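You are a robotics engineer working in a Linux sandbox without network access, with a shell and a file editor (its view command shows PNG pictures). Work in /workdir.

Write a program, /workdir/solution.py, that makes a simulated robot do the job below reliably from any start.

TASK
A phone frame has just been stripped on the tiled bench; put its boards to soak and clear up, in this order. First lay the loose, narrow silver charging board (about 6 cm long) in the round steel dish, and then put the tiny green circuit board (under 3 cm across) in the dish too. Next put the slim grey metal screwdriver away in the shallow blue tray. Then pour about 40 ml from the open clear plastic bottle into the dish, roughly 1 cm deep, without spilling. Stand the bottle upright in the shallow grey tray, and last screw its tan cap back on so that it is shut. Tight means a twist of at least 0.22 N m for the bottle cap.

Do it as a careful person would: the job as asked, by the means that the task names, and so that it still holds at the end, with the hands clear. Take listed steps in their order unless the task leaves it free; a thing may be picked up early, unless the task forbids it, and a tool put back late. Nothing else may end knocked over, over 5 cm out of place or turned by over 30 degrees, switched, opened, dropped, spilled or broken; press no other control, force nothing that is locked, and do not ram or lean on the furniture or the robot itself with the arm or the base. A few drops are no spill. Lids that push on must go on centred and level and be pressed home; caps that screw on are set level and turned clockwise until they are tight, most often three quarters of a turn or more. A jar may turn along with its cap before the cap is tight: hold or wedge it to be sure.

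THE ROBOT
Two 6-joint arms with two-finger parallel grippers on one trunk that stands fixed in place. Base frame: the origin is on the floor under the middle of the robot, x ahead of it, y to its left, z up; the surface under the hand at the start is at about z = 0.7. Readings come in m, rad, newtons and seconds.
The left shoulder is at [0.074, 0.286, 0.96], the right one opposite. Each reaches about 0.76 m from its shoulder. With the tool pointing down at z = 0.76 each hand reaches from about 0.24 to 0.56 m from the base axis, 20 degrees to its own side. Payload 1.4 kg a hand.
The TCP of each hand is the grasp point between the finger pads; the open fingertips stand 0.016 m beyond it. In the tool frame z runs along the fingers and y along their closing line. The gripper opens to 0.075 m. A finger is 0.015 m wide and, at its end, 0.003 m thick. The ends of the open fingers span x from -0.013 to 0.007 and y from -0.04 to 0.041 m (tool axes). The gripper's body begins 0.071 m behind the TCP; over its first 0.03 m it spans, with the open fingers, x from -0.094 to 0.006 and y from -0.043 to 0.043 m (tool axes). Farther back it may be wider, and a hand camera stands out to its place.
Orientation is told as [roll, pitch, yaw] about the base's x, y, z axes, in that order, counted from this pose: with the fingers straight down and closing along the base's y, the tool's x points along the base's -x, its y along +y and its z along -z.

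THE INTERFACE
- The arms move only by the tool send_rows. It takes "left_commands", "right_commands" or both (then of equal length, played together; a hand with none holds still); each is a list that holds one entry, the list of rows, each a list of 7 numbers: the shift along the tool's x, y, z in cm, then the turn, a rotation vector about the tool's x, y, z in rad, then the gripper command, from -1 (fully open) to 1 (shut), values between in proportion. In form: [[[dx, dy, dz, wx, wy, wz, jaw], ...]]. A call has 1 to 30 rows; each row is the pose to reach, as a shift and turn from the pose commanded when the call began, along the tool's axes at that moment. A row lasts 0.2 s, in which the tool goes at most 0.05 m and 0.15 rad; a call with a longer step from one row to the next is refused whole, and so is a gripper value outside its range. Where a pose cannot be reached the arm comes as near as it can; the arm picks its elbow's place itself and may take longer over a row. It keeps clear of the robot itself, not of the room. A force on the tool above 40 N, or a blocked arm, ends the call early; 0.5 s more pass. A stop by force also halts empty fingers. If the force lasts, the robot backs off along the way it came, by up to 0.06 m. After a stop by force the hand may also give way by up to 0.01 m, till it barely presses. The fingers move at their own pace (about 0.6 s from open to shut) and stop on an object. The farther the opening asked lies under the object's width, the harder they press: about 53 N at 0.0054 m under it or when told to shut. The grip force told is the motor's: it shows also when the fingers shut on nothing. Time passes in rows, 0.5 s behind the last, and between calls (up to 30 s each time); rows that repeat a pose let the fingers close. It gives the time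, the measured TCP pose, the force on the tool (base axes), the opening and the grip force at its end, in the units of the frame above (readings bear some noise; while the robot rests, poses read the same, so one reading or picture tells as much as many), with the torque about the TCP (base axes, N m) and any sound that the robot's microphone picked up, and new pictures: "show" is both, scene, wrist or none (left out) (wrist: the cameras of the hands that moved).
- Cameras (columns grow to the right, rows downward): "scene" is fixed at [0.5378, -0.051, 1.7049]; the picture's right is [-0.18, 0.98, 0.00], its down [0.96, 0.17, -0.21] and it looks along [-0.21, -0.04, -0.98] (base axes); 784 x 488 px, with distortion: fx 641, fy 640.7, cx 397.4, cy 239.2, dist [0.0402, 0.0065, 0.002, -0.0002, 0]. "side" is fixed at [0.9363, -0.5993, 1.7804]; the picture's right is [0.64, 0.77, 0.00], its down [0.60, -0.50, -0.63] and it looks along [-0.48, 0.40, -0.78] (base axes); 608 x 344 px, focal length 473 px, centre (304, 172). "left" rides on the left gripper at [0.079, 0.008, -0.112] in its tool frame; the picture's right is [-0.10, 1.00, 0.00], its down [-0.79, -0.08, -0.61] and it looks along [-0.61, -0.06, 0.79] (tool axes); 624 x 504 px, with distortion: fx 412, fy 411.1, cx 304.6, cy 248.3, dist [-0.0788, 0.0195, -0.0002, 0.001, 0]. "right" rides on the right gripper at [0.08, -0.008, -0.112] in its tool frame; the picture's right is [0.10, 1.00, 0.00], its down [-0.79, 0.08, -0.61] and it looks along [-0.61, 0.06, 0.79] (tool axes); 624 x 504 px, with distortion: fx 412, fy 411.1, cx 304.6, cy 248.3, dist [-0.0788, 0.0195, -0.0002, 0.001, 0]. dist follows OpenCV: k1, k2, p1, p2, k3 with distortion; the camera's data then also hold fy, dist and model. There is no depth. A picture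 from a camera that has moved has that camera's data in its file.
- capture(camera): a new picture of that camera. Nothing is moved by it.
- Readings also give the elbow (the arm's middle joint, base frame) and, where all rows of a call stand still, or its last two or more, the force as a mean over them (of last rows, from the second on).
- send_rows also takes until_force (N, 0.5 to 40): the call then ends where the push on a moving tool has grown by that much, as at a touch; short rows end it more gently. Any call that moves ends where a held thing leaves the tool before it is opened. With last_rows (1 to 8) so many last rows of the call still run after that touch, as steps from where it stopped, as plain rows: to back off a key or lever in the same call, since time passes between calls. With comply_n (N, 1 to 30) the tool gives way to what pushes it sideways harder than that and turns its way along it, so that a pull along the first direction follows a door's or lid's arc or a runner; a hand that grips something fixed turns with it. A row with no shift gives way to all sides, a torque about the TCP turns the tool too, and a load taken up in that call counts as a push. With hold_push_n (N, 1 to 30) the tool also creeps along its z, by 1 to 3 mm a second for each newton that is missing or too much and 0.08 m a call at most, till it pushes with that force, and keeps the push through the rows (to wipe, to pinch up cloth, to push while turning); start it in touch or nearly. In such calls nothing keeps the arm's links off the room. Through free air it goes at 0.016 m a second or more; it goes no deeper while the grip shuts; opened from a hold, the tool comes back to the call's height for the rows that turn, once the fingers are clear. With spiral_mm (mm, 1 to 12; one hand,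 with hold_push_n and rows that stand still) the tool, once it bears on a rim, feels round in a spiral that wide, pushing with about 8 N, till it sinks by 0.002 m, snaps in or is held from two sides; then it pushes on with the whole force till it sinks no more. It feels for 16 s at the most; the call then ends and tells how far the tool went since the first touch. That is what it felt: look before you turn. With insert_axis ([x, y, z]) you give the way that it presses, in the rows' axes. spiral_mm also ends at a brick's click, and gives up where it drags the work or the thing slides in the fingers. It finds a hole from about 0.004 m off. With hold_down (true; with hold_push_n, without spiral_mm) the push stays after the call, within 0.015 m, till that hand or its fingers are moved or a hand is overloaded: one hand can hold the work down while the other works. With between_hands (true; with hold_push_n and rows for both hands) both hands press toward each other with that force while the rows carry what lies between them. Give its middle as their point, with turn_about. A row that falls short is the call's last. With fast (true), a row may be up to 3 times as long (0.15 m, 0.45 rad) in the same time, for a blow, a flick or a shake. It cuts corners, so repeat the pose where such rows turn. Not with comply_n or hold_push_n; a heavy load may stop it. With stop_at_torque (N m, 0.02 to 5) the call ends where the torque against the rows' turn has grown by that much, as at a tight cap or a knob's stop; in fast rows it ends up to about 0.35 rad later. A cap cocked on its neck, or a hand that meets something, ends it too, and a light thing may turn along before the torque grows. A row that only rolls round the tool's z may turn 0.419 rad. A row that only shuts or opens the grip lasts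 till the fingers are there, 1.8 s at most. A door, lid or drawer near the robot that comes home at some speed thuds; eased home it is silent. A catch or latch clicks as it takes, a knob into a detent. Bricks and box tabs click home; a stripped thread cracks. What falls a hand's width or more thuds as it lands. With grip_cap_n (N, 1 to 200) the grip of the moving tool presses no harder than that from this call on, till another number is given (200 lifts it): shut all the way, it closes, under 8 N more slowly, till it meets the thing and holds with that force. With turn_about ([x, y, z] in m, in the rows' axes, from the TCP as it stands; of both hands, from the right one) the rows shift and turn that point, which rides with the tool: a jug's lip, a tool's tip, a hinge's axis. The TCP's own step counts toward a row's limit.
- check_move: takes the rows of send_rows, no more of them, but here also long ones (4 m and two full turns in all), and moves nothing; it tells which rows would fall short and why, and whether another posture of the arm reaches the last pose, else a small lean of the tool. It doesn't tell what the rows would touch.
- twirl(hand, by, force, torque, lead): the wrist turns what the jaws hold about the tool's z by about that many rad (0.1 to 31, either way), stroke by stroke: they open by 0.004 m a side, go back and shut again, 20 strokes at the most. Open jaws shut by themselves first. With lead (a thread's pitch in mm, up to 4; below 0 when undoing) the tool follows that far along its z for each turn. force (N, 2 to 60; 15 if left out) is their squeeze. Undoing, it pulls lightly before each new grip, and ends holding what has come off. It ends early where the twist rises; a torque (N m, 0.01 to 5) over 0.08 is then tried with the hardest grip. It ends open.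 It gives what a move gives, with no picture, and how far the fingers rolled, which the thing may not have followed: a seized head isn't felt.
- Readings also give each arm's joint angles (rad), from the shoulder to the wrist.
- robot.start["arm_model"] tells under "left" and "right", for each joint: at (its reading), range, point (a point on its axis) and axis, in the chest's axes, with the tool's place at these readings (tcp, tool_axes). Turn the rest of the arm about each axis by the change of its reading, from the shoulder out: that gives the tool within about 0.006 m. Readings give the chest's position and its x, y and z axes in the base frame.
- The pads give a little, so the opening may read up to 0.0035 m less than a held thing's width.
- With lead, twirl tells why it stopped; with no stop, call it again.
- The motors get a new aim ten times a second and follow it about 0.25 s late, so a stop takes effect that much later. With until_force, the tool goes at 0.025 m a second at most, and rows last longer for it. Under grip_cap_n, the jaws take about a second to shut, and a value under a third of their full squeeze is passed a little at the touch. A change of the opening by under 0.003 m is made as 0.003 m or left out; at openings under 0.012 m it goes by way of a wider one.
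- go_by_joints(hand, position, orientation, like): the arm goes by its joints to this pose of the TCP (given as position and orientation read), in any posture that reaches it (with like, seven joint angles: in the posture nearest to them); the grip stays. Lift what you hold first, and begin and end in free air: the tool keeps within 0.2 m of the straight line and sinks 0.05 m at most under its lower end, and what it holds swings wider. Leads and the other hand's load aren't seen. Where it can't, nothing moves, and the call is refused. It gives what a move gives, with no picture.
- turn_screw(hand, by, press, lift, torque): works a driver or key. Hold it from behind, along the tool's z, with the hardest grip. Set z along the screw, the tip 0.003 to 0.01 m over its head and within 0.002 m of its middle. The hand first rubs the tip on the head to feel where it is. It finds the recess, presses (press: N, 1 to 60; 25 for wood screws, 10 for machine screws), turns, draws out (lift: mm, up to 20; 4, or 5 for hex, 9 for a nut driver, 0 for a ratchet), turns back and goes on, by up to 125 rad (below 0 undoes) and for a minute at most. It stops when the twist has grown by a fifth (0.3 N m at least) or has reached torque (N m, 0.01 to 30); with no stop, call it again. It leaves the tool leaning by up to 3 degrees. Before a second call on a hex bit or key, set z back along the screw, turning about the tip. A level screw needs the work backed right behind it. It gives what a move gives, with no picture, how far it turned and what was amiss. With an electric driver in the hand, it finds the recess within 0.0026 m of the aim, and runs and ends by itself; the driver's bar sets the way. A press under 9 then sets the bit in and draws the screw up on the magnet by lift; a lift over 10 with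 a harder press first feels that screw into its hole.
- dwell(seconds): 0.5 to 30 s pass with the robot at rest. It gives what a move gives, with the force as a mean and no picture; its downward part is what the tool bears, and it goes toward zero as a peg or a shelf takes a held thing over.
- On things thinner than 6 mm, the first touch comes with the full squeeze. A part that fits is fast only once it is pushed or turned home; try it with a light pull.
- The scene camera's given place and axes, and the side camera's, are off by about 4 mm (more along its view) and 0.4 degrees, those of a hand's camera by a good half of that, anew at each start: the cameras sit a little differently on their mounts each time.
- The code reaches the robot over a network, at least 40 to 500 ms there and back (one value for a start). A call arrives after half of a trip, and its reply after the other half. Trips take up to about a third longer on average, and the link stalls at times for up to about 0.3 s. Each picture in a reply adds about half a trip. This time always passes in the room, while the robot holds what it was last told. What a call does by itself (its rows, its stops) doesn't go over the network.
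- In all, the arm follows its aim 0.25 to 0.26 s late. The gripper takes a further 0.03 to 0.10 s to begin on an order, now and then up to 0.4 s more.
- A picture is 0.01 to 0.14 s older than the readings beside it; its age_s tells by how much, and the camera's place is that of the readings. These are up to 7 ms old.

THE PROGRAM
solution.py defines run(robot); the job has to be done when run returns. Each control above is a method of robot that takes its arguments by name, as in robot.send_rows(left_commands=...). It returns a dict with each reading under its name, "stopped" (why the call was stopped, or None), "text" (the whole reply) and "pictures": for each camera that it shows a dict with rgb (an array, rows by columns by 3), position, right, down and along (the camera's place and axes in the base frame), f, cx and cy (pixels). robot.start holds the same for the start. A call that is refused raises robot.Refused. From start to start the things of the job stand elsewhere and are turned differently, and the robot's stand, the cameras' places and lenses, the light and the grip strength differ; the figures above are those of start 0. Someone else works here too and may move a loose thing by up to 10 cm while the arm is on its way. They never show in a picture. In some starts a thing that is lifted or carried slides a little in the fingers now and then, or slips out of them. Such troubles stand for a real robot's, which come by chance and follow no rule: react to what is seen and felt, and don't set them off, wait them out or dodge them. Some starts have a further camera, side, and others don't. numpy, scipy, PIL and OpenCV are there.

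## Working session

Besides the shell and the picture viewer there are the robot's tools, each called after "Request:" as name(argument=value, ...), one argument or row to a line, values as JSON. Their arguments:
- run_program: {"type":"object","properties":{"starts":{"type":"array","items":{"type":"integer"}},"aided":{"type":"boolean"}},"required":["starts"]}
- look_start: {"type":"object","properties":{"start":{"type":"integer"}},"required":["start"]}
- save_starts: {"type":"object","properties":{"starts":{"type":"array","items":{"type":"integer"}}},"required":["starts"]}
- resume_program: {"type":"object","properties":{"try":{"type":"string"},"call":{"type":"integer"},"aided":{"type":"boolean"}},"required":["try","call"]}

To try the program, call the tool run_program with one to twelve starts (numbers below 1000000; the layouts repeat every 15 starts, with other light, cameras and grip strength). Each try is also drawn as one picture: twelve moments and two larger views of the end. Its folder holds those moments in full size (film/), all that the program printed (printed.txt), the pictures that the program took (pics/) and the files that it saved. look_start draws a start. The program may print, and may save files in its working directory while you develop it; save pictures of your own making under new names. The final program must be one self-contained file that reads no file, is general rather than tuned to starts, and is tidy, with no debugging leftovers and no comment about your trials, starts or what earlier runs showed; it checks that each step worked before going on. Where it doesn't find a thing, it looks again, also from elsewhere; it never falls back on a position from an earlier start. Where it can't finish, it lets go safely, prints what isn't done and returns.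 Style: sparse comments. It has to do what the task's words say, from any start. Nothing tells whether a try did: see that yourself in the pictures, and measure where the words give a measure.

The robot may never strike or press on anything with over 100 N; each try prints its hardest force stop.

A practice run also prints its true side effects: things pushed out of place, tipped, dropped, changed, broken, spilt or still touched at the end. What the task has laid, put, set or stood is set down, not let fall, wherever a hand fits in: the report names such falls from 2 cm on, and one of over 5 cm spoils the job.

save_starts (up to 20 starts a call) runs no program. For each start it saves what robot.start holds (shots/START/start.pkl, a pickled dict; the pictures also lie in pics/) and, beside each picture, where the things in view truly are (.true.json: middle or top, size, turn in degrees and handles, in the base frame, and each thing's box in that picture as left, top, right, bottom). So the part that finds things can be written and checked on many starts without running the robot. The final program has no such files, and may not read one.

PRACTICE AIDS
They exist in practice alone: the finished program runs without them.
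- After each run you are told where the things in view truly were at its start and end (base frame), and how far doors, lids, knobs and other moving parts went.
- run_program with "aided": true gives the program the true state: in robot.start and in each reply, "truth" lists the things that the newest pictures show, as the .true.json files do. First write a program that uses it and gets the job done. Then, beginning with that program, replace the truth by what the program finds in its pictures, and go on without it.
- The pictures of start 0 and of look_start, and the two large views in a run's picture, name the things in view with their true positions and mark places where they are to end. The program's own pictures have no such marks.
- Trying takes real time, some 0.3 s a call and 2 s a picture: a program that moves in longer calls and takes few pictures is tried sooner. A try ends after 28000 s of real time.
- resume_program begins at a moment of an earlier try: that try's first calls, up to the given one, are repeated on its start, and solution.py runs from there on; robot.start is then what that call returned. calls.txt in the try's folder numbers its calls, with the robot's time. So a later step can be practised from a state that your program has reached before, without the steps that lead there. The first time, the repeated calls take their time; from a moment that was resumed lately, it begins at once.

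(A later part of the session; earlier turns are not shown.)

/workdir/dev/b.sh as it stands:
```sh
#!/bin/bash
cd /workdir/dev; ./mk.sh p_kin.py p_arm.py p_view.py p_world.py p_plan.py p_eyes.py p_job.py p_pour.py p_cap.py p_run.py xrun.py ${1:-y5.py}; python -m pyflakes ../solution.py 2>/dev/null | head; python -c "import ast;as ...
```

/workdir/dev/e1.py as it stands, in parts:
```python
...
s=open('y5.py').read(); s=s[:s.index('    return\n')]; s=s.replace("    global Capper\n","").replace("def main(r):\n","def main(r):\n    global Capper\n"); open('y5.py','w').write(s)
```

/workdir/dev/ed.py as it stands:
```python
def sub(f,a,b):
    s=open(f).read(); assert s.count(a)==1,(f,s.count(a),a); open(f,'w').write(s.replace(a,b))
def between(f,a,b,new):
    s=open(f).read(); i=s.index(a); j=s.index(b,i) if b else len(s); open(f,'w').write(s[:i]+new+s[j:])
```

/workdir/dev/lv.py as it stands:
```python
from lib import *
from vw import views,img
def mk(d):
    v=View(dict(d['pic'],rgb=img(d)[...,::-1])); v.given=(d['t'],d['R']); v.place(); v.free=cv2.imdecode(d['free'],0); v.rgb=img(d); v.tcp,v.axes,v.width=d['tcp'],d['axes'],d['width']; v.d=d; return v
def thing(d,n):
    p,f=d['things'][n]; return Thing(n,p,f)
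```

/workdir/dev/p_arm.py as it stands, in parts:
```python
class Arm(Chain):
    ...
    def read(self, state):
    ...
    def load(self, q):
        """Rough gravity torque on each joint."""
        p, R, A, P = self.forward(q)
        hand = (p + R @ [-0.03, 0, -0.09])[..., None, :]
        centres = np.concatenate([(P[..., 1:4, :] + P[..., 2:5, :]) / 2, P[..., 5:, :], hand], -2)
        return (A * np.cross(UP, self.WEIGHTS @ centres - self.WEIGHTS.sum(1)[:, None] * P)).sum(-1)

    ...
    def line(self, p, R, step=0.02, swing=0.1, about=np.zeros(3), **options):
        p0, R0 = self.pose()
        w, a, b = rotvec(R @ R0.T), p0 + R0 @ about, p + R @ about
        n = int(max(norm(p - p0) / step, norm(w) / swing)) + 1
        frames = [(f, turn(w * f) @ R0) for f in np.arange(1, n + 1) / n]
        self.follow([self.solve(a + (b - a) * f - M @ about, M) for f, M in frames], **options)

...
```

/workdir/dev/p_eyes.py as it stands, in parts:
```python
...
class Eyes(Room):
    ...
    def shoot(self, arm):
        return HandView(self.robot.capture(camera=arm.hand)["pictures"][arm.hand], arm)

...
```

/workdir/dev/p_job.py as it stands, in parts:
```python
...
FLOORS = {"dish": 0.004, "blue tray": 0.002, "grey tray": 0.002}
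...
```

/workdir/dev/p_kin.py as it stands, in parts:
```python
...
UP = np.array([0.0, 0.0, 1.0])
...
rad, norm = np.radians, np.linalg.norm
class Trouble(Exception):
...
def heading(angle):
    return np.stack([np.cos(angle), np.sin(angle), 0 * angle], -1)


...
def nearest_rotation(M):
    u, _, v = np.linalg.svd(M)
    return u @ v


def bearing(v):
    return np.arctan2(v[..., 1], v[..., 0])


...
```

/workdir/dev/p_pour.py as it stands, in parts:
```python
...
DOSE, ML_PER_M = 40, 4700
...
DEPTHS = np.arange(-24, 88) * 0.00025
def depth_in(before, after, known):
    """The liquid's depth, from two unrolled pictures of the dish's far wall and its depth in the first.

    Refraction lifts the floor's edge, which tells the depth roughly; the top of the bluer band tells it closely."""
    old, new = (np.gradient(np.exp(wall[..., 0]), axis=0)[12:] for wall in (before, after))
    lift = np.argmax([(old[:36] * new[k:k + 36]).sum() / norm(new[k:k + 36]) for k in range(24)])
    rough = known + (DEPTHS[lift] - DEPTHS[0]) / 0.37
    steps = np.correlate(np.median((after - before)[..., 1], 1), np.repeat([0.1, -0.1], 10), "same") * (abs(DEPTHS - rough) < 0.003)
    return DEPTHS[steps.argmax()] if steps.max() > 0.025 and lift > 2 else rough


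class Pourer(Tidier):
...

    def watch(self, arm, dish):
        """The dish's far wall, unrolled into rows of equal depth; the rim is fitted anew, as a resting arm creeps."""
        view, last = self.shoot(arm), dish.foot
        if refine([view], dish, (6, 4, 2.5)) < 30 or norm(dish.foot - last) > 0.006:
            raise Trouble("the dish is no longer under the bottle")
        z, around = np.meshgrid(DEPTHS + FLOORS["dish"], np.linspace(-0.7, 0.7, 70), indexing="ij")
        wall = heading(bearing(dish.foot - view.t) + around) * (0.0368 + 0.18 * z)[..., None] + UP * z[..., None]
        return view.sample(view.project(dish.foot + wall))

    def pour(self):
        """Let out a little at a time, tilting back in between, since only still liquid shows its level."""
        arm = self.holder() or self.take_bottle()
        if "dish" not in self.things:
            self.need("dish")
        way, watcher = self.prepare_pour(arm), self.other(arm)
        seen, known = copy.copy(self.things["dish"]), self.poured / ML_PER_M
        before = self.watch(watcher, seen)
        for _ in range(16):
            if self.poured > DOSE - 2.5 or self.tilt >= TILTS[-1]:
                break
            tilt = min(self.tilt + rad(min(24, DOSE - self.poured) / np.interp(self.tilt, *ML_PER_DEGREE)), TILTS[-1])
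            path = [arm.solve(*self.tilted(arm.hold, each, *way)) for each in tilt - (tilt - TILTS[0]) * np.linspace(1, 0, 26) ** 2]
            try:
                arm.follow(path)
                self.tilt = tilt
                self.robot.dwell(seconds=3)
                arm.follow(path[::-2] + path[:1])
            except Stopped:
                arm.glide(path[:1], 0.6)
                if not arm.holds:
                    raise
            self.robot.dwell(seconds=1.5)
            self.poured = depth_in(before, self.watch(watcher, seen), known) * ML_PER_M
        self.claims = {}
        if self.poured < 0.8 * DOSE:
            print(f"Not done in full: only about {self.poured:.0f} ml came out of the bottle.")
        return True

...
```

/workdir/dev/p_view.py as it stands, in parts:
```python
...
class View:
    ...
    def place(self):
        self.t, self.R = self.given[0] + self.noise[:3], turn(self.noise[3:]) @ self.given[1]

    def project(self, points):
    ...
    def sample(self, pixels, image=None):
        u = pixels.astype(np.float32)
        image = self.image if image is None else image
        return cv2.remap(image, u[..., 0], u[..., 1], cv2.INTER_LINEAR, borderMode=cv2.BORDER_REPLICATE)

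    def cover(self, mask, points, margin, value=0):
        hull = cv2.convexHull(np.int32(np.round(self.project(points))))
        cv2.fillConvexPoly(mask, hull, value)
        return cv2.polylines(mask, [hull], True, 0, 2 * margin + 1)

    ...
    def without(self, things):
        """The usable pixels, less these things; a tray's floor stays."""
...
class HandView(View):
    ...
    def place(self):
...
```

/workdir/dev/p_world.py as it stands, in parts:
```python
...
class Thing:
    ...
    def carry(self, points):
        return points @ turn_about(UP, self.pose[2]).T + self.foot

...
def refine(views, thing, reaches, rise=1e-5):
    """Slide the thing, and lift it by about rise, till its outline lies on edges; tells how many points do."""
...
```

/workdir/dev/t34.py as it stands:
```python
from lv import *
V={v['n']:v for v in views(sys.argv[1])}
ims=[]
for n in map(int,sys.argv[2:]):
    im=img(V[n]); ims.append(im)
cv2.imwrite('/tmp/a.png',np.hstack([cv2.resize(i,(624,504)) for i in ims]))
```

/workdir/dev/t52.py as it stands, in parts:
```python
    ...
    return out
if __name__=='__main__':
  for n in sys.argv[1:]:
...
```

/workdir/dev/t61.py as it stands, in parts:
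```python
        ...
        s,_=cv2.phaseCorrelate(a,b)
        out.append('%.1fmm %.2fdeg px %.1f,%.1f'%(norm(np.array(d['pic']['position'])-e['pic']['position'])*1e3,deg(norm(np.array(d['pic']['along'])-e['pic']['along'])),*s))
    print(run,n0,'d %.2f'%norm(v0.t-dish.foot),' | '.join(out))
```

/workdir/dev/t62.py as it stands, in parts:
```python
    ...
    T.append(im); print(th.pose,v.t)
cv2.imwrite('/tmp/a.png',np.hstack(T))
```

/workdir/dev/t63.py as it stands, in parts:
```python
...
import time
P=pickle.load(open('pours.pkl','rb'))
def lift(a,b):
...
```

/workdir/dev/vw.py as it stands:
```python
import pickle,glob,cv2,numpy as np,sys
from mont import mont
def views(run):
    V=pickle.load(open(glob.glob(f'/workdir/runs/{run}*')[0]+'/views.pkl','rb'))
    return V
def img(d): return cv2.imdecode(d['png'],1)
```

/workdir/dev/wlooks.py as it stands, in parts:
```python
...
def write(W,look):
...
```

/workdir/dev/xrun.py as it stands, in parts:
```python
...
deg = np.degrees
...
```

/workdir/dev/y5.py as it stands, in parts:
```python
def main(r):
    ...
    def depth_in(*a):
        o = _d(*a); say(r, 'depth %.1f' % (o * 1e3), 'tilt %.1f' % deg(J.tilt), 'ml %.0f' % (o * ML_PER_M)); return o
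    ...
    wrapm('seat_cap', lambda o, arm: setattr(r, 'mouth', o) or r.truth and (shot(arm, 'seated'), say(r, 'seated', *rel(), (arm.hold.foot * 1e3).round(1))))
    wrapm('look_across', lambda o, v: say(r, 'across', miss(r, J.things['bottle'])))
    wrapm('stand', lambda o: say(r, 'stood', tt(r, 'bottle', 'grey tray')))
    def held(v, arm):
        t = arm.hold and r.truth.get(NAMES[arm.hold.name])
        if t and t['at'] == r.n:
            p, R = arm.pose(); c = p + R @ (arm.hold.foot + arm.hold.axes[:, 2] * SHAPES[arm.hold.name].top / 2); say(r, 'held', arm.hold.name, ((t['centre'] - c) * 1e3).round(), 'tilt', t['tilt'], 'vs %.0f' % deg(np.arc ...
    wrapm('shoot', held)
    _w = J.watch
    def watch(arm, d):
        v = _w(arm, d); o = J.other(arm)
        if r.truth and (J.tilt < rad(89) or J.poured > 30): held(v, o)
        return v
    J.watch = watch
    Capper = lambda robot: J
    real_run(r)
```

```bash
cd /workdir/dev; export OMP_NUM_THREADS=1; cat > t64.py <<'E'
from lv import *
P=pickle.load(open('pours.pkl','rb'))
rows=[]
for key in sys.argv[1:]:
    run=[r for r in P if key in r][0]; e,L=P[run]
    v=mk(e); dish=thing(e,'dish'); refine([v],dish,(6,4,2.5))
    D=np.arange(-.008,.032,.00025)
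    z,around=np.meshgrid(D+.004,np.linspace(-.7,.7,70),indexing='ij')
    px=v.project(dish.foot+heading(bearing(dish.foot-v.t)+around)*(0.0368+0.18*z)[...,None]+UP*z[...,None])
    rim=dish.carry(dish.shape.points)+UP*dish.shape.top
    mask=v.free&~v.without([dish])&~v.cover(0*v.free,rim,3,1)
    warp=np.eye(2,3,dtype=np.float32); W=[v.sample(px,v.rgb)]; A=v.sample(px)
    for d,dd,t in L:
        w=mk(d); c,warp=cv2.findTransformECC(w.image[...,0].copy(),v.image[...,0].copy(),warp,cv2.MOTION_EUCLIDEAN,(3,40,1e-5),mask,3)
        q=cv2.transform(px,cv2.invertAffineTransform(warp)); W.append(w.sample(q,w.rgb)); B=w.sample(q)
    W=np.hstack([W[0]]+W[-4:]).astype(float); W=np.clip(W*140/np.percentile(W,70),0,255)
    diff=np.clip(128+(B-A)[...,1]*1000,0,255); W=np.hstack([W,np.dstack([diff]*3)]).astype(np.uint8)
    W=cv2.resize(W[::-1],None,fx=1.7,fy=2,interpolation=cv2.INTER_NEAREST)
    for mm in range(0,29,5):
        y=int((len(D)-1-(mm+8)*4)*2)
        for x in range(0,W.shape[1],119): cv2.line(W,(x,y),(x+8,y),(0,0,255))
    cv2.putText(W,key,(14,14),0,.5,(0,255,255)); rows.append(W)
rows+=[0*rows[0]]*(len(rows)%2)
cv2.imwrite('/tmp/a.png',np.vstack([np.hstack(rows[i:i+2]) for i in range(0,len(rows),2)]))
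E
timeout 500 python t64.py 251 238 236 234 210 250
```

```text
(no output)
```

View /tmp/a.png

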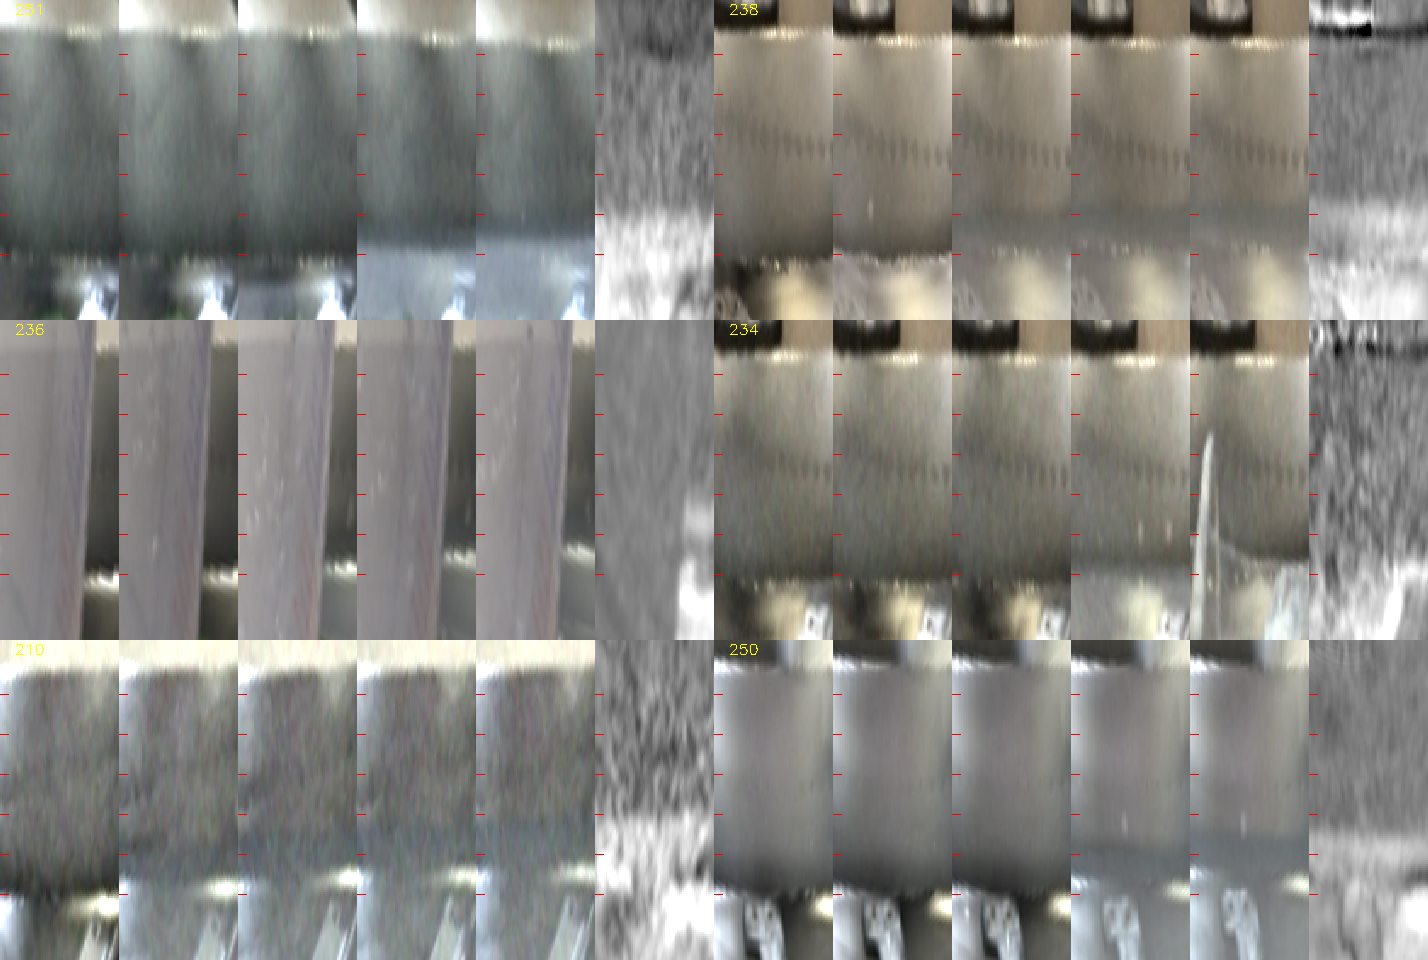

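```bash
cd /workdir/dev; export OMP_NUM_THREADS=1; cat > t65.py <<'E'
from lv import *
P=pickle.load(open('pours.pkl','rb'))
def G(d): p=d['pic']; return np.array(p['position']),nearest_rotation(np.column_stack([p['right'],p['down'],p['along']]))
def follow(e,d):
    w=mk(d); (t0,R0),(t1,R1)=G(e),G(d); w.given=(e['t']+t1-t0,R1@R0.T@e['R']); w.place(); return w
if __name__=='__main__':
  rows=[]
  for key in sys.argv[1:]:
    run=[r for r in P if key in r][0]; e,L=P[run]
    v=mk(e); dish=thing(e,'dish'); n=refine([v],dish,(6,4,2.5),.003); print(key,n,dish.floor,e['pic']['along'],e['pic']['position'])
    D=np.arange(-.008,.032,.00025)
    z,around=np.meshgrid(D+.004,np.linspace(-.7,.7,70),indexing='ij')
    X=dish.foot+heading(bearing(dish.foot-v.t)+around)*(0.0368+0.18*z)[...,None]+UP*z[...,None]
    W=[v.sample(v.project(X),v.rgb)]; A=v.sample(v.project(X))
    for d,dd,t in L[-4:]:
        w=follow(e,d); q=w.project(X); W.append(w.sample(q,w.rgb)); B=w.sample(q)
    W=np.hstack(W).astype(float); W=np.clip(W*140/np.percentile(W,70),0,255)
    diff=np.clip(128+(B-A)[...,1]*1000,0,255); W=np.hstack([W,np.dstack([diff]*3)]).astype(np.uint8)
    W=cv2.resize(W[::-1],None,fx=1.7,fy=2,interpolation=cv2.INTER_NEAREST)
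    for mm in range(0,29,5):
        y=int((len(D)-1-(mm+8)*4)*2)
        for x in range(0,W.shape[1],119): cv2.line(W,(x,y),(x+8,y),(0,0,255))
    cv2.putText(W,key,(14,14),0,.5,(0,255,255)); rows.append(W)
  rows+=[0*rows[0]]*(len(rows)%2)
  cv2.imwrite('/tmp/a.png',np.vstack([np.hstack(rows[i:i+2]) for i in range(0,len(rows),2)]))
E
timeout 500 python t65.py 251 238 212 234 210 242
```

```text
251 60 0.7006901585914455 [ 0.7893 -0.5082 -0.3447] [0.2302 0.0576 0.8865]
238 66 0.7023622194072493 [ 0.9293  0.2898 -0.229 ] [ 0.249  -0.1296  0.8718]
212 57 0.7027399406455639 [-0.5003 -0.8213 -0.2742] [0.5795 0.237  0.8936]
234 64 0.7003922470643701 [ 0.9092  0.3145 -0.2731] [ 0.2009 -0.081   0.8713]
210 64 0.7000712090258859 [-0.4153 -0.8577 -0.3031] [0.6089 0.1737 0.9154]
242 67 0.6997296080109062 [-0.2755 -0.9287 -0.2481] [0.518  0.3104 0.9185]Traceback (most recent call last):
  File "/workdir/dev/t65.py", line 25, in <module>
    cv2.imwrite('/tmp/a.png',np.vstack([np.hstack(rows[i:i+2]) for i in range(0,len(rows),2)]))
                             ~~~~~~~~~^^^^^^^^^^^^^^^^^^^^^^^^^^^^^^^^^^^^^^^^^^^^^^^^^^^^^^^^
    return _nx.concatenate(arrs, 0, dtype=dtype, casting=casting)
           ~~~~~~~~~~~~~~~^^^^^^^^^^^^^^^^^^^^^^^^^^^^^^^^^^^^^^^
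ValueError: all the input array dimensions except for the concatenation axis must match exactly, but along dimension 1, the array at index 0 has size 1428 and the array at index 1 has size 1071
```

View /tmp/a.png

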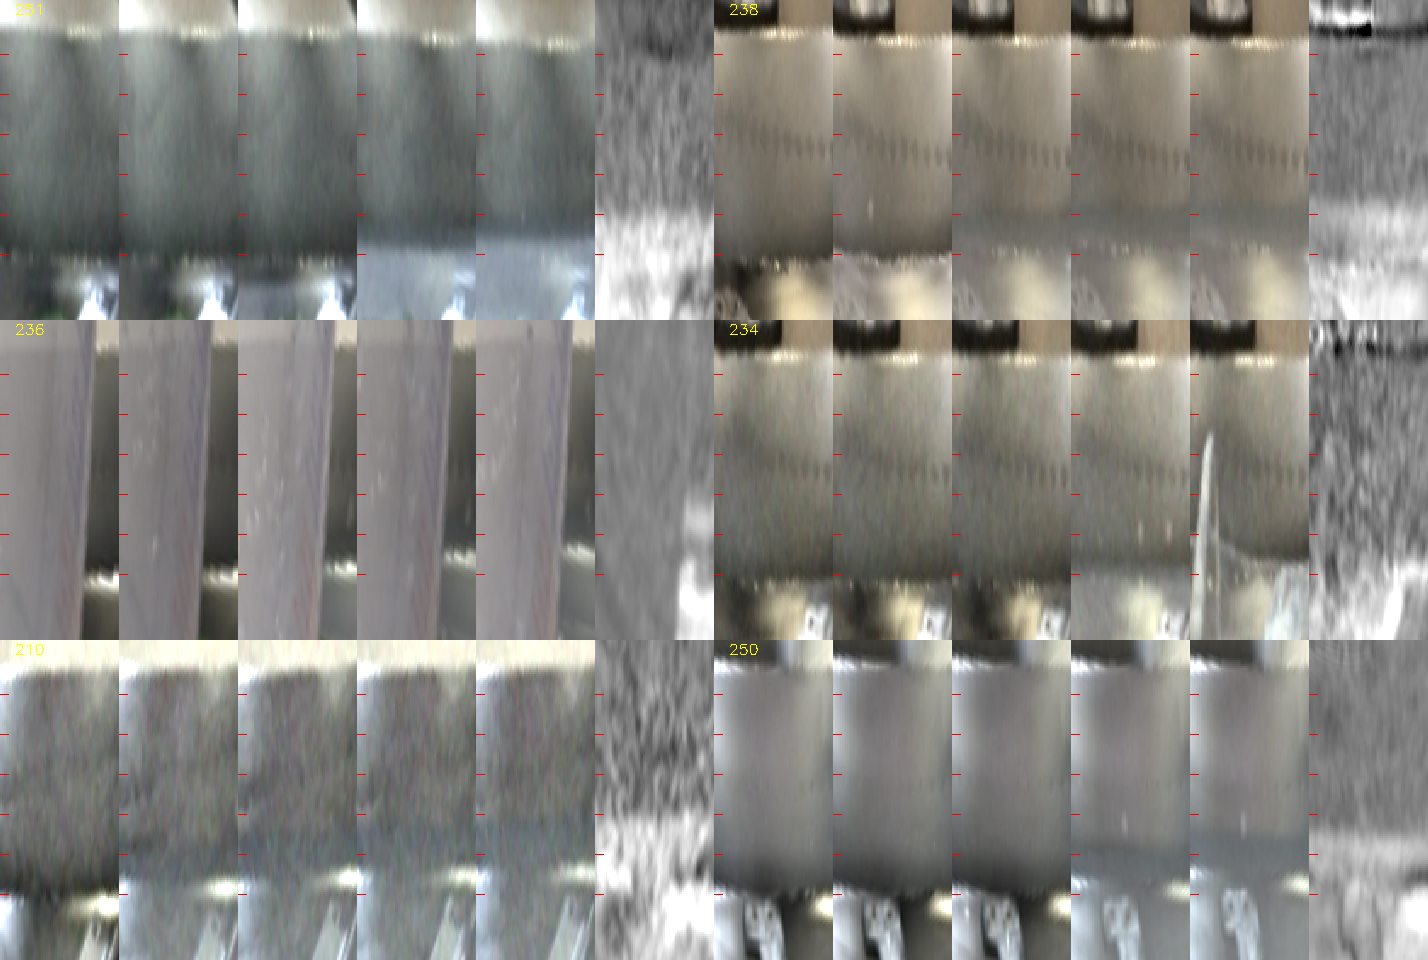

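```bash
cd /workdir/dev; export OMP_NUM_THREADS=1; sed -i 's/for d,dd,t in L\[-4:\]:/for d,dd,t in (L[:1]*4+L)[-4:]:/' t65.py; timeout 500 python t65.py 251 238 212 234 210 242 >/dev/null
```

```text
(no output)
```

View /tmp/a.png

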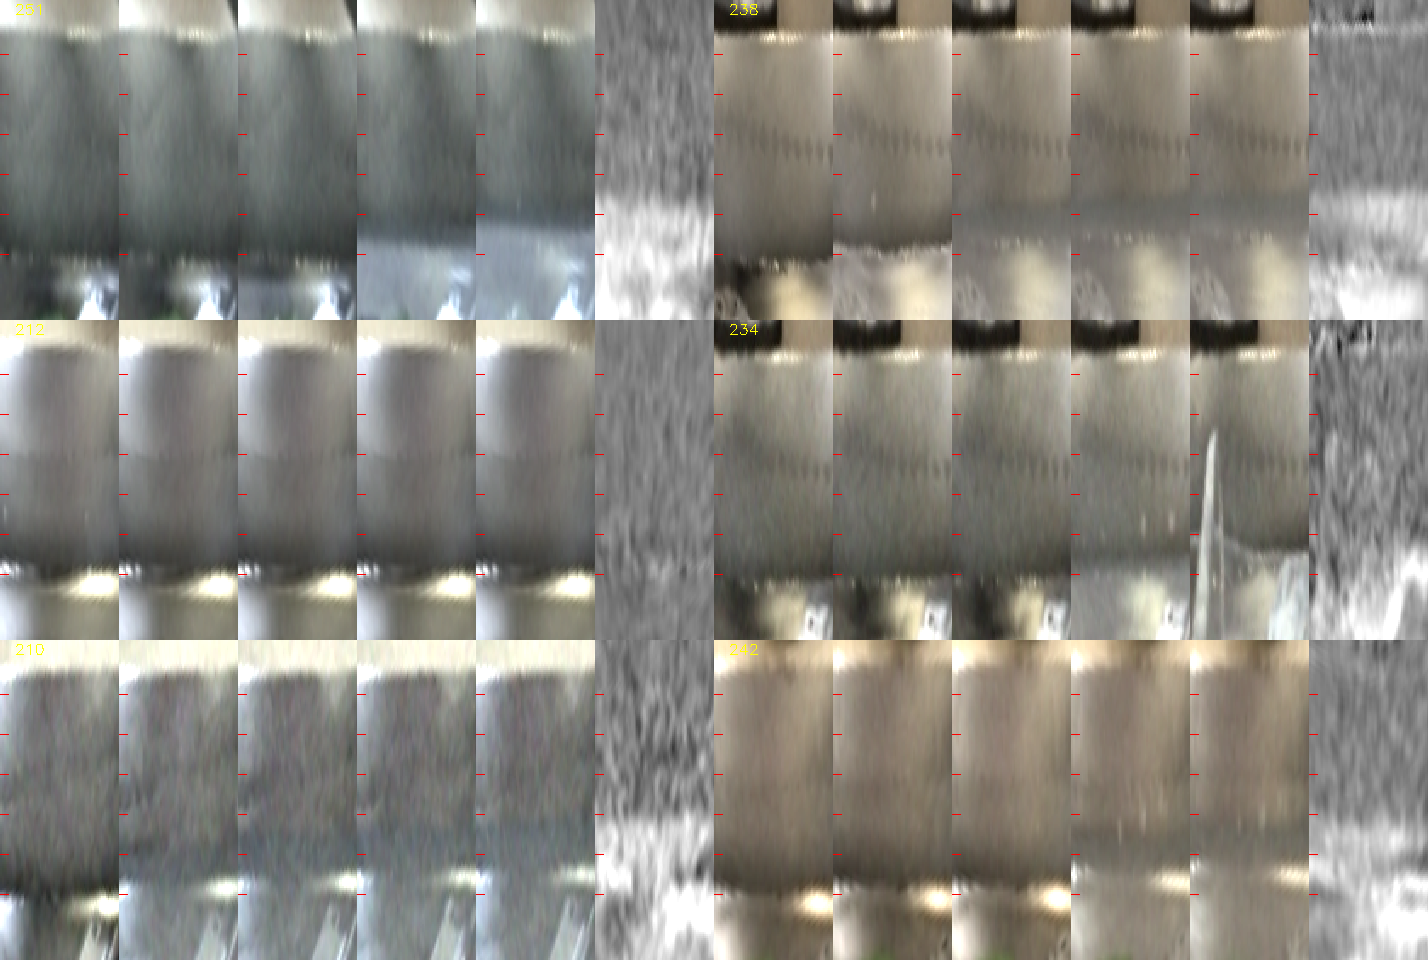

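```bash
cd /workdir/dev; export OMP_NUM_THREADS=1; cat > t66.py <<'E'
from t65 import *
def lift(a,b):
    old,new=(np.gradient(np.exp(w[...,0]),axis=0)[12:] for w in (a,b))
    c=[(old[:36]*new[k:k+36]).sum()/norm(old[:36])/norm(new[k:k+36]) for k in range(24)]
    k=int(np.argmax(c)); f=0 if k in(0,23) else (c[k-1]-c[k+1])/(c[k-1]-2*c[k]+c[k+1])/2
    return (k+f)*.25,max(c)
def blue(a,b):
    st=np.correlate(np.median((b-a)[...,1],1),np.repeat([.1,-.1],10),'same')*(DEPTHS>.001)*(DEPTHS<.018)
    return DEPTHS[st.argmax()]*1e3,st.max()
for run,(e,L) in P.items():
    if len(L)<2 or sys.argv[1:] and not any(a in run for a in sys.argv[1:]): continue
    v=mk(e); dish=thing(e,'dish'); refine([v],dish,(6,4,2.5),.003)
    z,around=np.meshgrid(DEPTHS+.004,np.linspace(-.7,.7,70),indexing='ij')
    X=dish.foot+heading(bearing(dish.foot-v.t)+around)*(0.0368+0.18*z)[...,None]+UP*z[...,None]
    a=v.sample(v.project(X)); dry=[]; wet=[]; N=[]
    for d,dd,t in L:
        w=follow(e,d); b=w.sample(w.project(X)); l=lift(a,b); bl=blue(a,b); s=copy.copy(dish); N.append((refine([w],s,(6,4,2.5)),norm(s.foot-dish.foot)*1e3))
        if bl[1]>.025: wet.append('%.1f: %.1f (%.2f) L%.1f c%.2f'%(t,depth_in(a,b,0)*1e3,bl[0],l[0]/.37,l[1]))
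        else: dry.append(l[0])
    print(run[-3:],'%.0fdeg'%deg(np.arcsin((v.t-dish.foot)[2]/norm(v.t-dish.foot))),'n%d %.1f'%(min(n for n,_ in N),max(m for _,m in N)),'dry %.1f'%max(dry),' | '.join(wet))
E
timeout 500 python t66.py
```

```text
211 33deg n62 0.7 dry 0.0 103.3: 5.8 (5.75) L4.5 c0.94 | 106.2: 9.0 (9.00) L8.8 c0.93 | 107.2: 9.2 (9.25) L9.1 c0.93 | 108.2: 9.8 (9.75) L9.5 c0.94
210 33deg n63 1.0 dry 0.2 103.3: 6.0 (6.00) L5.7 c0.92 | 106.6: 8.0 (8.00) L7.8 c0.90 | 108.9: 8.8 (8.75) L9.4 c0.91 | 111.1: 9.5 (9.50) L10.1 c0.88
212 32deg n64 0.6 dry 0.6 103.3: 6.0 (6.00) L5.5 c0.86
217 33deg n63 1.2 dry 0.0 103.3: 4.5 (4.50) L3.6 c0.83 | 107.1: 7.2 (7.25) L6.6 c0.83 | 110.1: 9.0 (9.00) L8.5 c0.78 | 111.8: 9.2 (9.25) L8.9 c0.75 | 113.2: 9.8 (9.75) L9.3 c0.74
228 32deg n62 1.3 dry 0.0 103.0: 3.3 (3.25) L1.9 c0.90 | 106.8: 6.8 (6.75) L5.1 c0.87 | 108.5: 8.0 (8.00) L6.8 c0.90
229 33deg n66 1.1 dry 0.0 103.0: 3.5 (3.50) L3.1 c0.86 | 106.7: 6.8 (6.75) L6.3 c0.80 | 108.2: 7.8 (7.75) L7.2 c0.80
230 32deg n65 1.2 dry 0.0 103.0: 5.5 (5.50) L4.4 c0.94 | 105.1: 7.2 (7.25) L6.8 c0.94 | 105.8: 7.5 (7.50) L6.8 c0.94
236 32deg n47 1.3 dry 3.0 
237 32deg n60 0.8 dry 0.2 106.8: 5.8 (5.75) L5.5 c0.94 | 109.4: 7.0 (7.00) L7.0 c0.95 | 110.9: 7.5 (7.50) L7.4 c0.93
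231 33deg n59 1.3 dry 0.0 103.0: 1.0 (1.25) L2.3 c0.84 | 106.8: 5.0 (5.00) L4.8 c0.73 | 110.5: 7.8 (7.75) L8.2 c0.71
234 33deg n63 1.1 dry 3.7 103.0: 2.5 (2.50) L4.7 c0.74
235 33deg n53 1.6 dry 0.0 106.8: 0.0 (2.00) L0.0 c0.92 | 112.7: 7.8 (7.75) L6.9 c0.90
238 33deg n62 1.1 dry 0.4 103.0: 1.8 (1.25) L5.0 c0.55 | 105.3: 6.2 (6.25) L7.7 c0.64 | 107.3: 7.5 (7.50) L9.1 c0.62 | 108.2: 8.0 (8.00) L9.6 c0.64
239 32deg n64 1.2 dry 0.4 103.0: 5.8 (5.75) L5.5 c0.89 | 105.4: 8.2 (8.25) L8.4 c0.88 | 106.7: 8.2 (8.25) L7.7 c0.87
242 33deg n65 1.3 dry 0.7 112.7: 7.2 (7.25) L7.3 c0.93 | 115.9: 9.0 (9.00) L9.6 c0.95
248 33deg n63 1.5 dry 0.0 103.0: 5.5 (5.50) L3.9 c0.80 | 104.7: 7.5 (7.50) L6.5 c0.78
250 33deg n58 1.5 dry 0.0 103.0: 5.0 (5.00) L2.6 c0.86 | 105.1: 6.8 (6.75) L5.4 c0.86
251 33deg n53 1.7 dry 0.0 103.0: 4.2 (4.25) L5.3 c0.70 | 105.3: 8.5 (6.25) L11.7 c0.68
```

```bash
cd /workdir/dev; export OMP_NUM_THREADS=1; python - <<'E'
from ed import *
sub('p_pour.py','''    steps = np.correlate(np.median((after - before)[..., 1], 1), np.repeat([0.1, -0.1], 10), "same") * (abs(DEPTHS - rough) < 0.003)
    return DEPTHS[steps.argmax()] if steps.max() > 0.025 and lift > 2 else rough
''','''    steps = np.correlate(np.median((after - before)[..., 1], 1), np.repeat([0.1, -0.1], 10), "same") * (DEPTHS < 0.018)
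    top = DEPTHS[steps > 0.028].max(initial=0)
    if top < known + 0.002:
        return rough
    close = DEPTHS[(steps * (DEPTHS > top - 0.0025)).argmax()]
    return close + 0.3 * np.clip(rough - close, -0.002, 0.002)
''')
s=open('p_pour.py').read(); a=s.index('    def watch(self'); b=s.index('    def pour(self')
s=s[:a]+'''    def gauge(self, arm, first, dish, known):
        """The still liquid's depth; first is the hand's picture of the dish at the known depth."""
        z, around = np.meshgrid(DEPTHS + FLOORS["dish"], np.linspace(-0.7, 0.7, 70), indexing="ij")
        wall = dish.foot + heading(bearing(dish.foot - first.t) + around) * (0.0368 + 0.18 * z)[..., None] + UP * z[..., None]
        depths = [self.poured / ML_PER_M]
        while len(depths) < 2 or len(depths) < 6 and abs(depths[-1] - depths[-2]) > 0.0007:
            self.robot.dwell(seconds=1.5)
            view, seen = self.shoot(arm), copy.copy(dish)
            # A resting arm creeps.
            view.t, view.R = first.t + view.given[0] - first.given[0], view.given[1] @ first.given[1].T @ first.R
            if refine([view], seen, (6, 4, 2.5)) < 30 or norm(seen.foot - dish.foot) > 0.006:
                raise Trouble("the dish is no longer under the bottle")
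            depths.append(depth_in(first.sample(first.project(wall)), view.sample(view.project(wall)), known))
        return np.median(depths[1:][-3:]) if len(depths) == 6 else depths[-1]

'''+s[b:]
open('p_pour.py','w').write(s)
sub('p_pour.py','''        seen, known = copy.copy(self.things["dish"]), self.poured / ML_PER_M
        before = self.watch(watcher, seen)
''','''        first, dish, known = self.shoot(watcher), copy.copy(self.things["dish"]), self.poured / ML_PER_M
        if refine([first], dish, (6, 4, 2.5), 0.003) < 30 or norm(dish.foot - self.things["dish"].foot) > 0.01:
            self.things.pop("dish")
            raise Trouble("the dish is not under the bottle")
''')
sub('p_pour.py','''            self.robot.dwell(seconds=1.5)
            self.poured = depth_in(before, self.watch(watcher, seen), known) * ML_PER_M
''','''            self.poured = self.gauge(watcher, first, dish, known) * ML_PER_M
''')
s=open('y5.py').read(); a=s.index('    _w = J.watch'); b=s.index("    Capper = lambda"); open('y5.py','w').write(s[:a]+s[b:])
E
./b.sh; cat lib.py | head -20; timeout 500 python t66.py | cut -c1-200 | sed 's/ c0\.[0-9]*//g'
```

```text
import sys,os,pickle,time
_src=''.join(open('/workdir/dev/'+f).read() for f in os.environ.get('PARTS','p_kin.py p_arm.py p_view.py p_world.py p_plan.py p_eyes.py p_job.py p_pour.py p_cap.py').split() if os.path.exists('/workdir/dev/'+f))
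exec(compile(_src,'all','exec'))
deg=np.degrees
np.set_printoptions(precision=4, suppress=True, linewidth=170)
from ds import data,RUNS
from mont import mont
from lay import layout
KEY={'blue tray':'blue','grey tray':'grey','screwdriver':'driver'}
def truths(tr):
    out={}
    for n in SHAPES:
        k=KEY.get(n,n)
        if k in tr: out[n]=tr[k]+[0,0,np.pi/2*(n=='charger')]
    return out
class Fake:
    def __init__(s,st): s.start=st
def load(s): return pickle.load(open(f'/workdir/shots/{s}/start.pkl','rb'))
def handview(a,o):
    a.q,a.play,a.state=o['q'],o['play'],o['state']
211 33deg n62 0.7 dry 0.0 103.3: 5.4 (5.75) L4.5 | 106.2: 8.9 (9.00) L8.8 | 107.2: 9.1 (9.25) L9.1 | 108.2: 9.7 (9.75) L9.5
210 33deg n63 1.0 dry 0.2 103.3: 5.8 (6.00) L5.7 | 106.6: 8.0 (8.00) L7.8 | 108.9: 9.0 (8.75) L9.4 | 111.1: 9.7 (9.50) L10.1
212 32deg n64 0.6 dry 0.6 103.3: 5.8 (6.00) L5.5
217 33deg n63 1.2 dry 0.0 103.3: 4.2 (4.50) L3.6 | 107.1: 7.1 (7.25) L6.6 | 110.1: 8.9 (9.00) L8.5 | 111.8: 9.1 (9.25) L8.9 | 113.2: 9.7 (9.75) L9.3
228 32deg n62 1.3 dry 0.0 103.0: 2.9 (3.25) L1.9 | 106.8: 6.3 (6.75) L5.1 | 108.5: 7.6 (8.00) L6.8
229 33deg n66 1.1 dry 0.0 103.0: 3.5 (3.50) L3.1 | 106.7: 6.5 (6.75) L6.3 | 108.2: 7.7 (7.75) L7.2
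230 32deg n65 1.2 dry 0.0 103.0: 5.1 (5.50) L4.4 | 105.1: 7.1 (7.25) L6.8 | 105.8: 7.3 (7.50) L6.8
236 32deg n47 1.3 dry 3.0 
237 32deg n60 0.8 dry 0.2 106.8: 5.6 (5.75) L5.5 | 109.4: 6.9 (7.00) L7.0 | 110.9: 7.5 (7.50) L7.4
231 33deg n59 1.3 dry 0.0 103.0: 1.3 (1.25) L2.3 | 106.8: 4.9 (5.00) L4.8 | 110.5: 7.9 (7.75) L8.2
234 33deg n63 1.1 dry 3.7 103.0: 3.1 (2.50) L4.7
235 33deg n53 1.6 dry 0.0 106.8: 1.4 (2.00) L0.0 | 112.7: 7.5 (7.75) L6.9
238 33deg n62 1.1 dry 0.4 103.0: 1.4 (1.25) L5.0 | 105.3: 6.6 (6.25) L7.7 | 107.3: 7.9 (7.50) L9.1 | 108.2: 8.4 (8.00) L9.6
239 32deg n64 1.2 dry 0.4 103.0: 5.6 (5.75) L5.5 | 105.4: 8.2 (8.25) L8.4 | 106.7: 8.0 (8.25) L7.7
242 33deg n65 1.3 dry 0.7 112.7: 7.3 (7.25) L7.3 | 115.9: 9.1 (9.00) L9.6
248 33deg n63 1.5 dry 0.0 103.0: 5.1 (5.50) L3.9 | 104.7: 7.3 (7.50) L6.5
250 33deg n58 1.5 dry 0.0 103.0: 4.4 (5.00) L2.6 | 105.1: 6.3 (6.75) L5.4
251 33deg n53 1.7 dry 0.0 103.0: 4.6 (4.25) L5.3 | 105.3: 6.9 (6.25) L11.7
```

```bash
cd /workdir/dev; export OMP_NUM_THREADS=1; cat t32.py; python - <<'E'
from lv import *
V=views('052_start248')
for v in V:
    if 39<v['n']<132:
        t=v['truth']; print(v['n'],v['tag'],[(k[:5],t[k]['centre'][:2],t[k]['yaw']) for k in ('charging board','small circuit board') if k in t], v['things'].get('charger',[0])[0])
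E
```

```text
from lib import *
import glob
d=glob.glob('/workdir/runs/%s*'%sys.argv[1])[0]; C=pickle.load(open(d+'/calls.pkl','rb')); key=sys.argv[4] if sys.argv[4:] else 'bottle'
for i,(n,k,o) in list(enumerate(C,1))[int(sys.argv[2])-1:int(sys.argv[3])]:
    if n=='send_rows':
        h='left' if 'left_commands' in k else 'right'
        print(i,h[0],len(k[h+'_commands'][0]),o[h+'_position'],'yaw %.0f'%deg(o[h+'_orientation'][2]),'F',o[h+'_contact_force'],'M',o[h+'_moment'][2],'w',o[h+'_grip_width'],o[h+'_grasp_force'],np.round(o[h+'_joint angles'],2)[[0,1,3,4,5,6]] if os.environ.get('Q') else '',(o['stopped'] or '')[-90:-40])
    else: print(i,n,[(t['name'][-6:],t['centre'],t['yaw']) for t in o.get('truth',[]) if key in t['name']])
41 scene [('charg', [0.252, 0.194], 3.0), ('small', [0.325, 0.334], 169.0)] [0.245  0.1935 1.6916]
43 left [('charg', [0.252, 0.194], 3.0), ('small', [0.325, 0.334], 169.0)] [0.2465 0.189  1.6916]
52 scene [('charg', [0.252, 0.173], 2.0), ('small', [0.325, 0.334], 169.0)] [0.2513 0.1883 1.6223]
54 left [('charg', [0.252, 0.173], 2.0), ('small', [0.325, 0.334], 169.0)] [0.248  0.1635 1.6916]
63 scene [('charg', [0.252, 0.167], 2.0), ('small', [0.325, 0.334], 169.0)] [0.2508 0.1672 1.6118]
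65 left [('charg', [0.252, 0.167], 2.0), ('small', [0.325, 0.334], 169.0)] [0.248  0.159  1.6916]
73 scene [('charg', [0.256, 0.159], 2.0), ('small', [0.325, 0.334], 169.0)] [0.2515 0.1612 1.6122]
75 left [('charg', [0.256, 0.159], 2.0), ('small', [0.325, 0.334], 169.0)] [0.251  0.1515 1.8125]
83 scene [('charg', [0.278, 0.168], 0.0), ('small', [0.325, 0.334], 169.0)] [0.2544 0.1514 1.6008]
85 left [('charg', [0.278, 0.168], 0.0), ('small', [0.325, 0.334], 169.0)] [0.2795 0.1605 1.5708]
94 left [('charg', [0.488, 0.079], -20.0), ('small', [0.325, 0.334], 169.0)] 0
100 scene [('charg', [0.489, 0.076], -20.0), ('small', [0.325, 0.334], 169.0)] 0
101 scene [('charg', [0.489, 0.076], -20.0), ('small', [0.325, 0.334], 169.0)] 0
103 left [('charg', [0.489, 0.076], -20.0), ('small', [0.325, 0.334], 169.0)] 0
112 scene [('charg', [0.489, 0.076], -20.0), ('small', [0.273, 0.407], 156.0)] 0
114 left [('charg', [0.489, 0.076], -20.0), ('small', [0.273, 0.407], 156.0)] 0
122 scene [('charg', [0.489, 0.076], -20.0), ('small', [0.293, 0.386], 156.0)] 0
124 left [('charg', [0.489, 0.076], -20.0), ('small', [0.293, 0.386], 156.0)] 0
```

```bash
cd /workdir/dev; export OMP_NUM_THREADS=1; python t32.py 052_start248 42 61 charg | cut -c1-130; python t34.py 052_start248 43 54 75; python - <<'E'
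import cv2
im=cv2.imread('/tmp/a.png'); cv2.imwrite('/tmp/a.png',im[:400])
E
```

```text
42 l 14 [0.2451, 0.1933, 0.7736] yaw 61 F [-0.2, 0.5, 1.6] M -0.02 w 0.0449 0.0  
43 capture [(' board', [0.252, 0.194, 0.702], 3.0)]
44 l 3 [0.2443, 0.1932, 0.7727] yaw 61 F [-0.7, 0.0, 1.8] M -0.02 w 0.0 0.1  
45 l 5 [0.2508, 0.1921, 0.7283] yaw 61 F [-1.4, -1.4, 2.5] M 0.01 w 0.0 0.2  
46 l 2 [0.252, 0.1923, 0.7304] yaw 62 F [-0.2, -0.5, -2.2] M -0.01 w 0.0 0.0  
47 l 6 [0.2484, 0.1902, 0.7244] yaw 62 F [-1.2, 1.2, 8.1] M -0.02 w 0.0 0.0  
48 l 5 [0.2494, 0.1913, 0.7236] yaw 61 F [-2.1, -0.1, 10.6] M -0.01 w 0.0001 0.5  
49 l 14 [0.2499, 0.1658, 0.7225] yaw 62 F [-0.2, 9.1, 18.0] M -0.07 w 0.0003 2.1  
50 l 11 [0.2738, 0.1464, 0.7704] yaw 61 F [0.6, 1.3, -2.6] M 0.01 w 0.0 0.1  
51 l 15 [0.2253, 0.4404, 0.9639] yaw 1 F [0.9, -0.8, -1.1] M 0.05 w 0.0 0.0  
52 capture [(' board', [0.252, 0.173, 0.702], 2.0)]
53 l 15 [0.2467, 0.1679, 0.7734] yaw 62 F [0.3, 0.3, 0.1] M -0.04 w 0.0449 0.0  
54 capture [(' board', [0.252, 0.173, 0.702], 2.0)]
55 l 3 [0.2435, 0.1675, 0.7724] yaw 62 F [-1.2, 0.3, 0.1] M -0.05 w 0.0 0.0  
56 l 5 [0.2494, 0.1694, 0.7311] yaw 62 F [-2.1, -0.8, 1.9] M 0.0 w 0.0 0.1  
57 l 2 [0.2498, 0.1717, 0.7303] yaw 62 F [-2.1, -0.4, 2.1] M 0.0 w 0.0 0.1  
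58 l 6 [0.2493, 0.1706, 0.7244] yaw 61 F [-2.8, 0.5, 8.7] M 0.02 w 0.0 0.5  
59 l 5 [0.2491, 0.1707, 0.7236] yaw 61 F [0.3, 2.3, 13.5] M -0.01 w 0.0 0.9  
60 l 14 [0.2538, 0.1622, 0.7218] yaw 63 F [-4.2, 5.5, 13.9] M -0.04 w 0.0003 3.2  
61 l 12 [0.2911, 0.1444, 0.7692] yaw 61 F [1.3, 0.6, -2.9] M 0.0 w 0.0 0.0  
```

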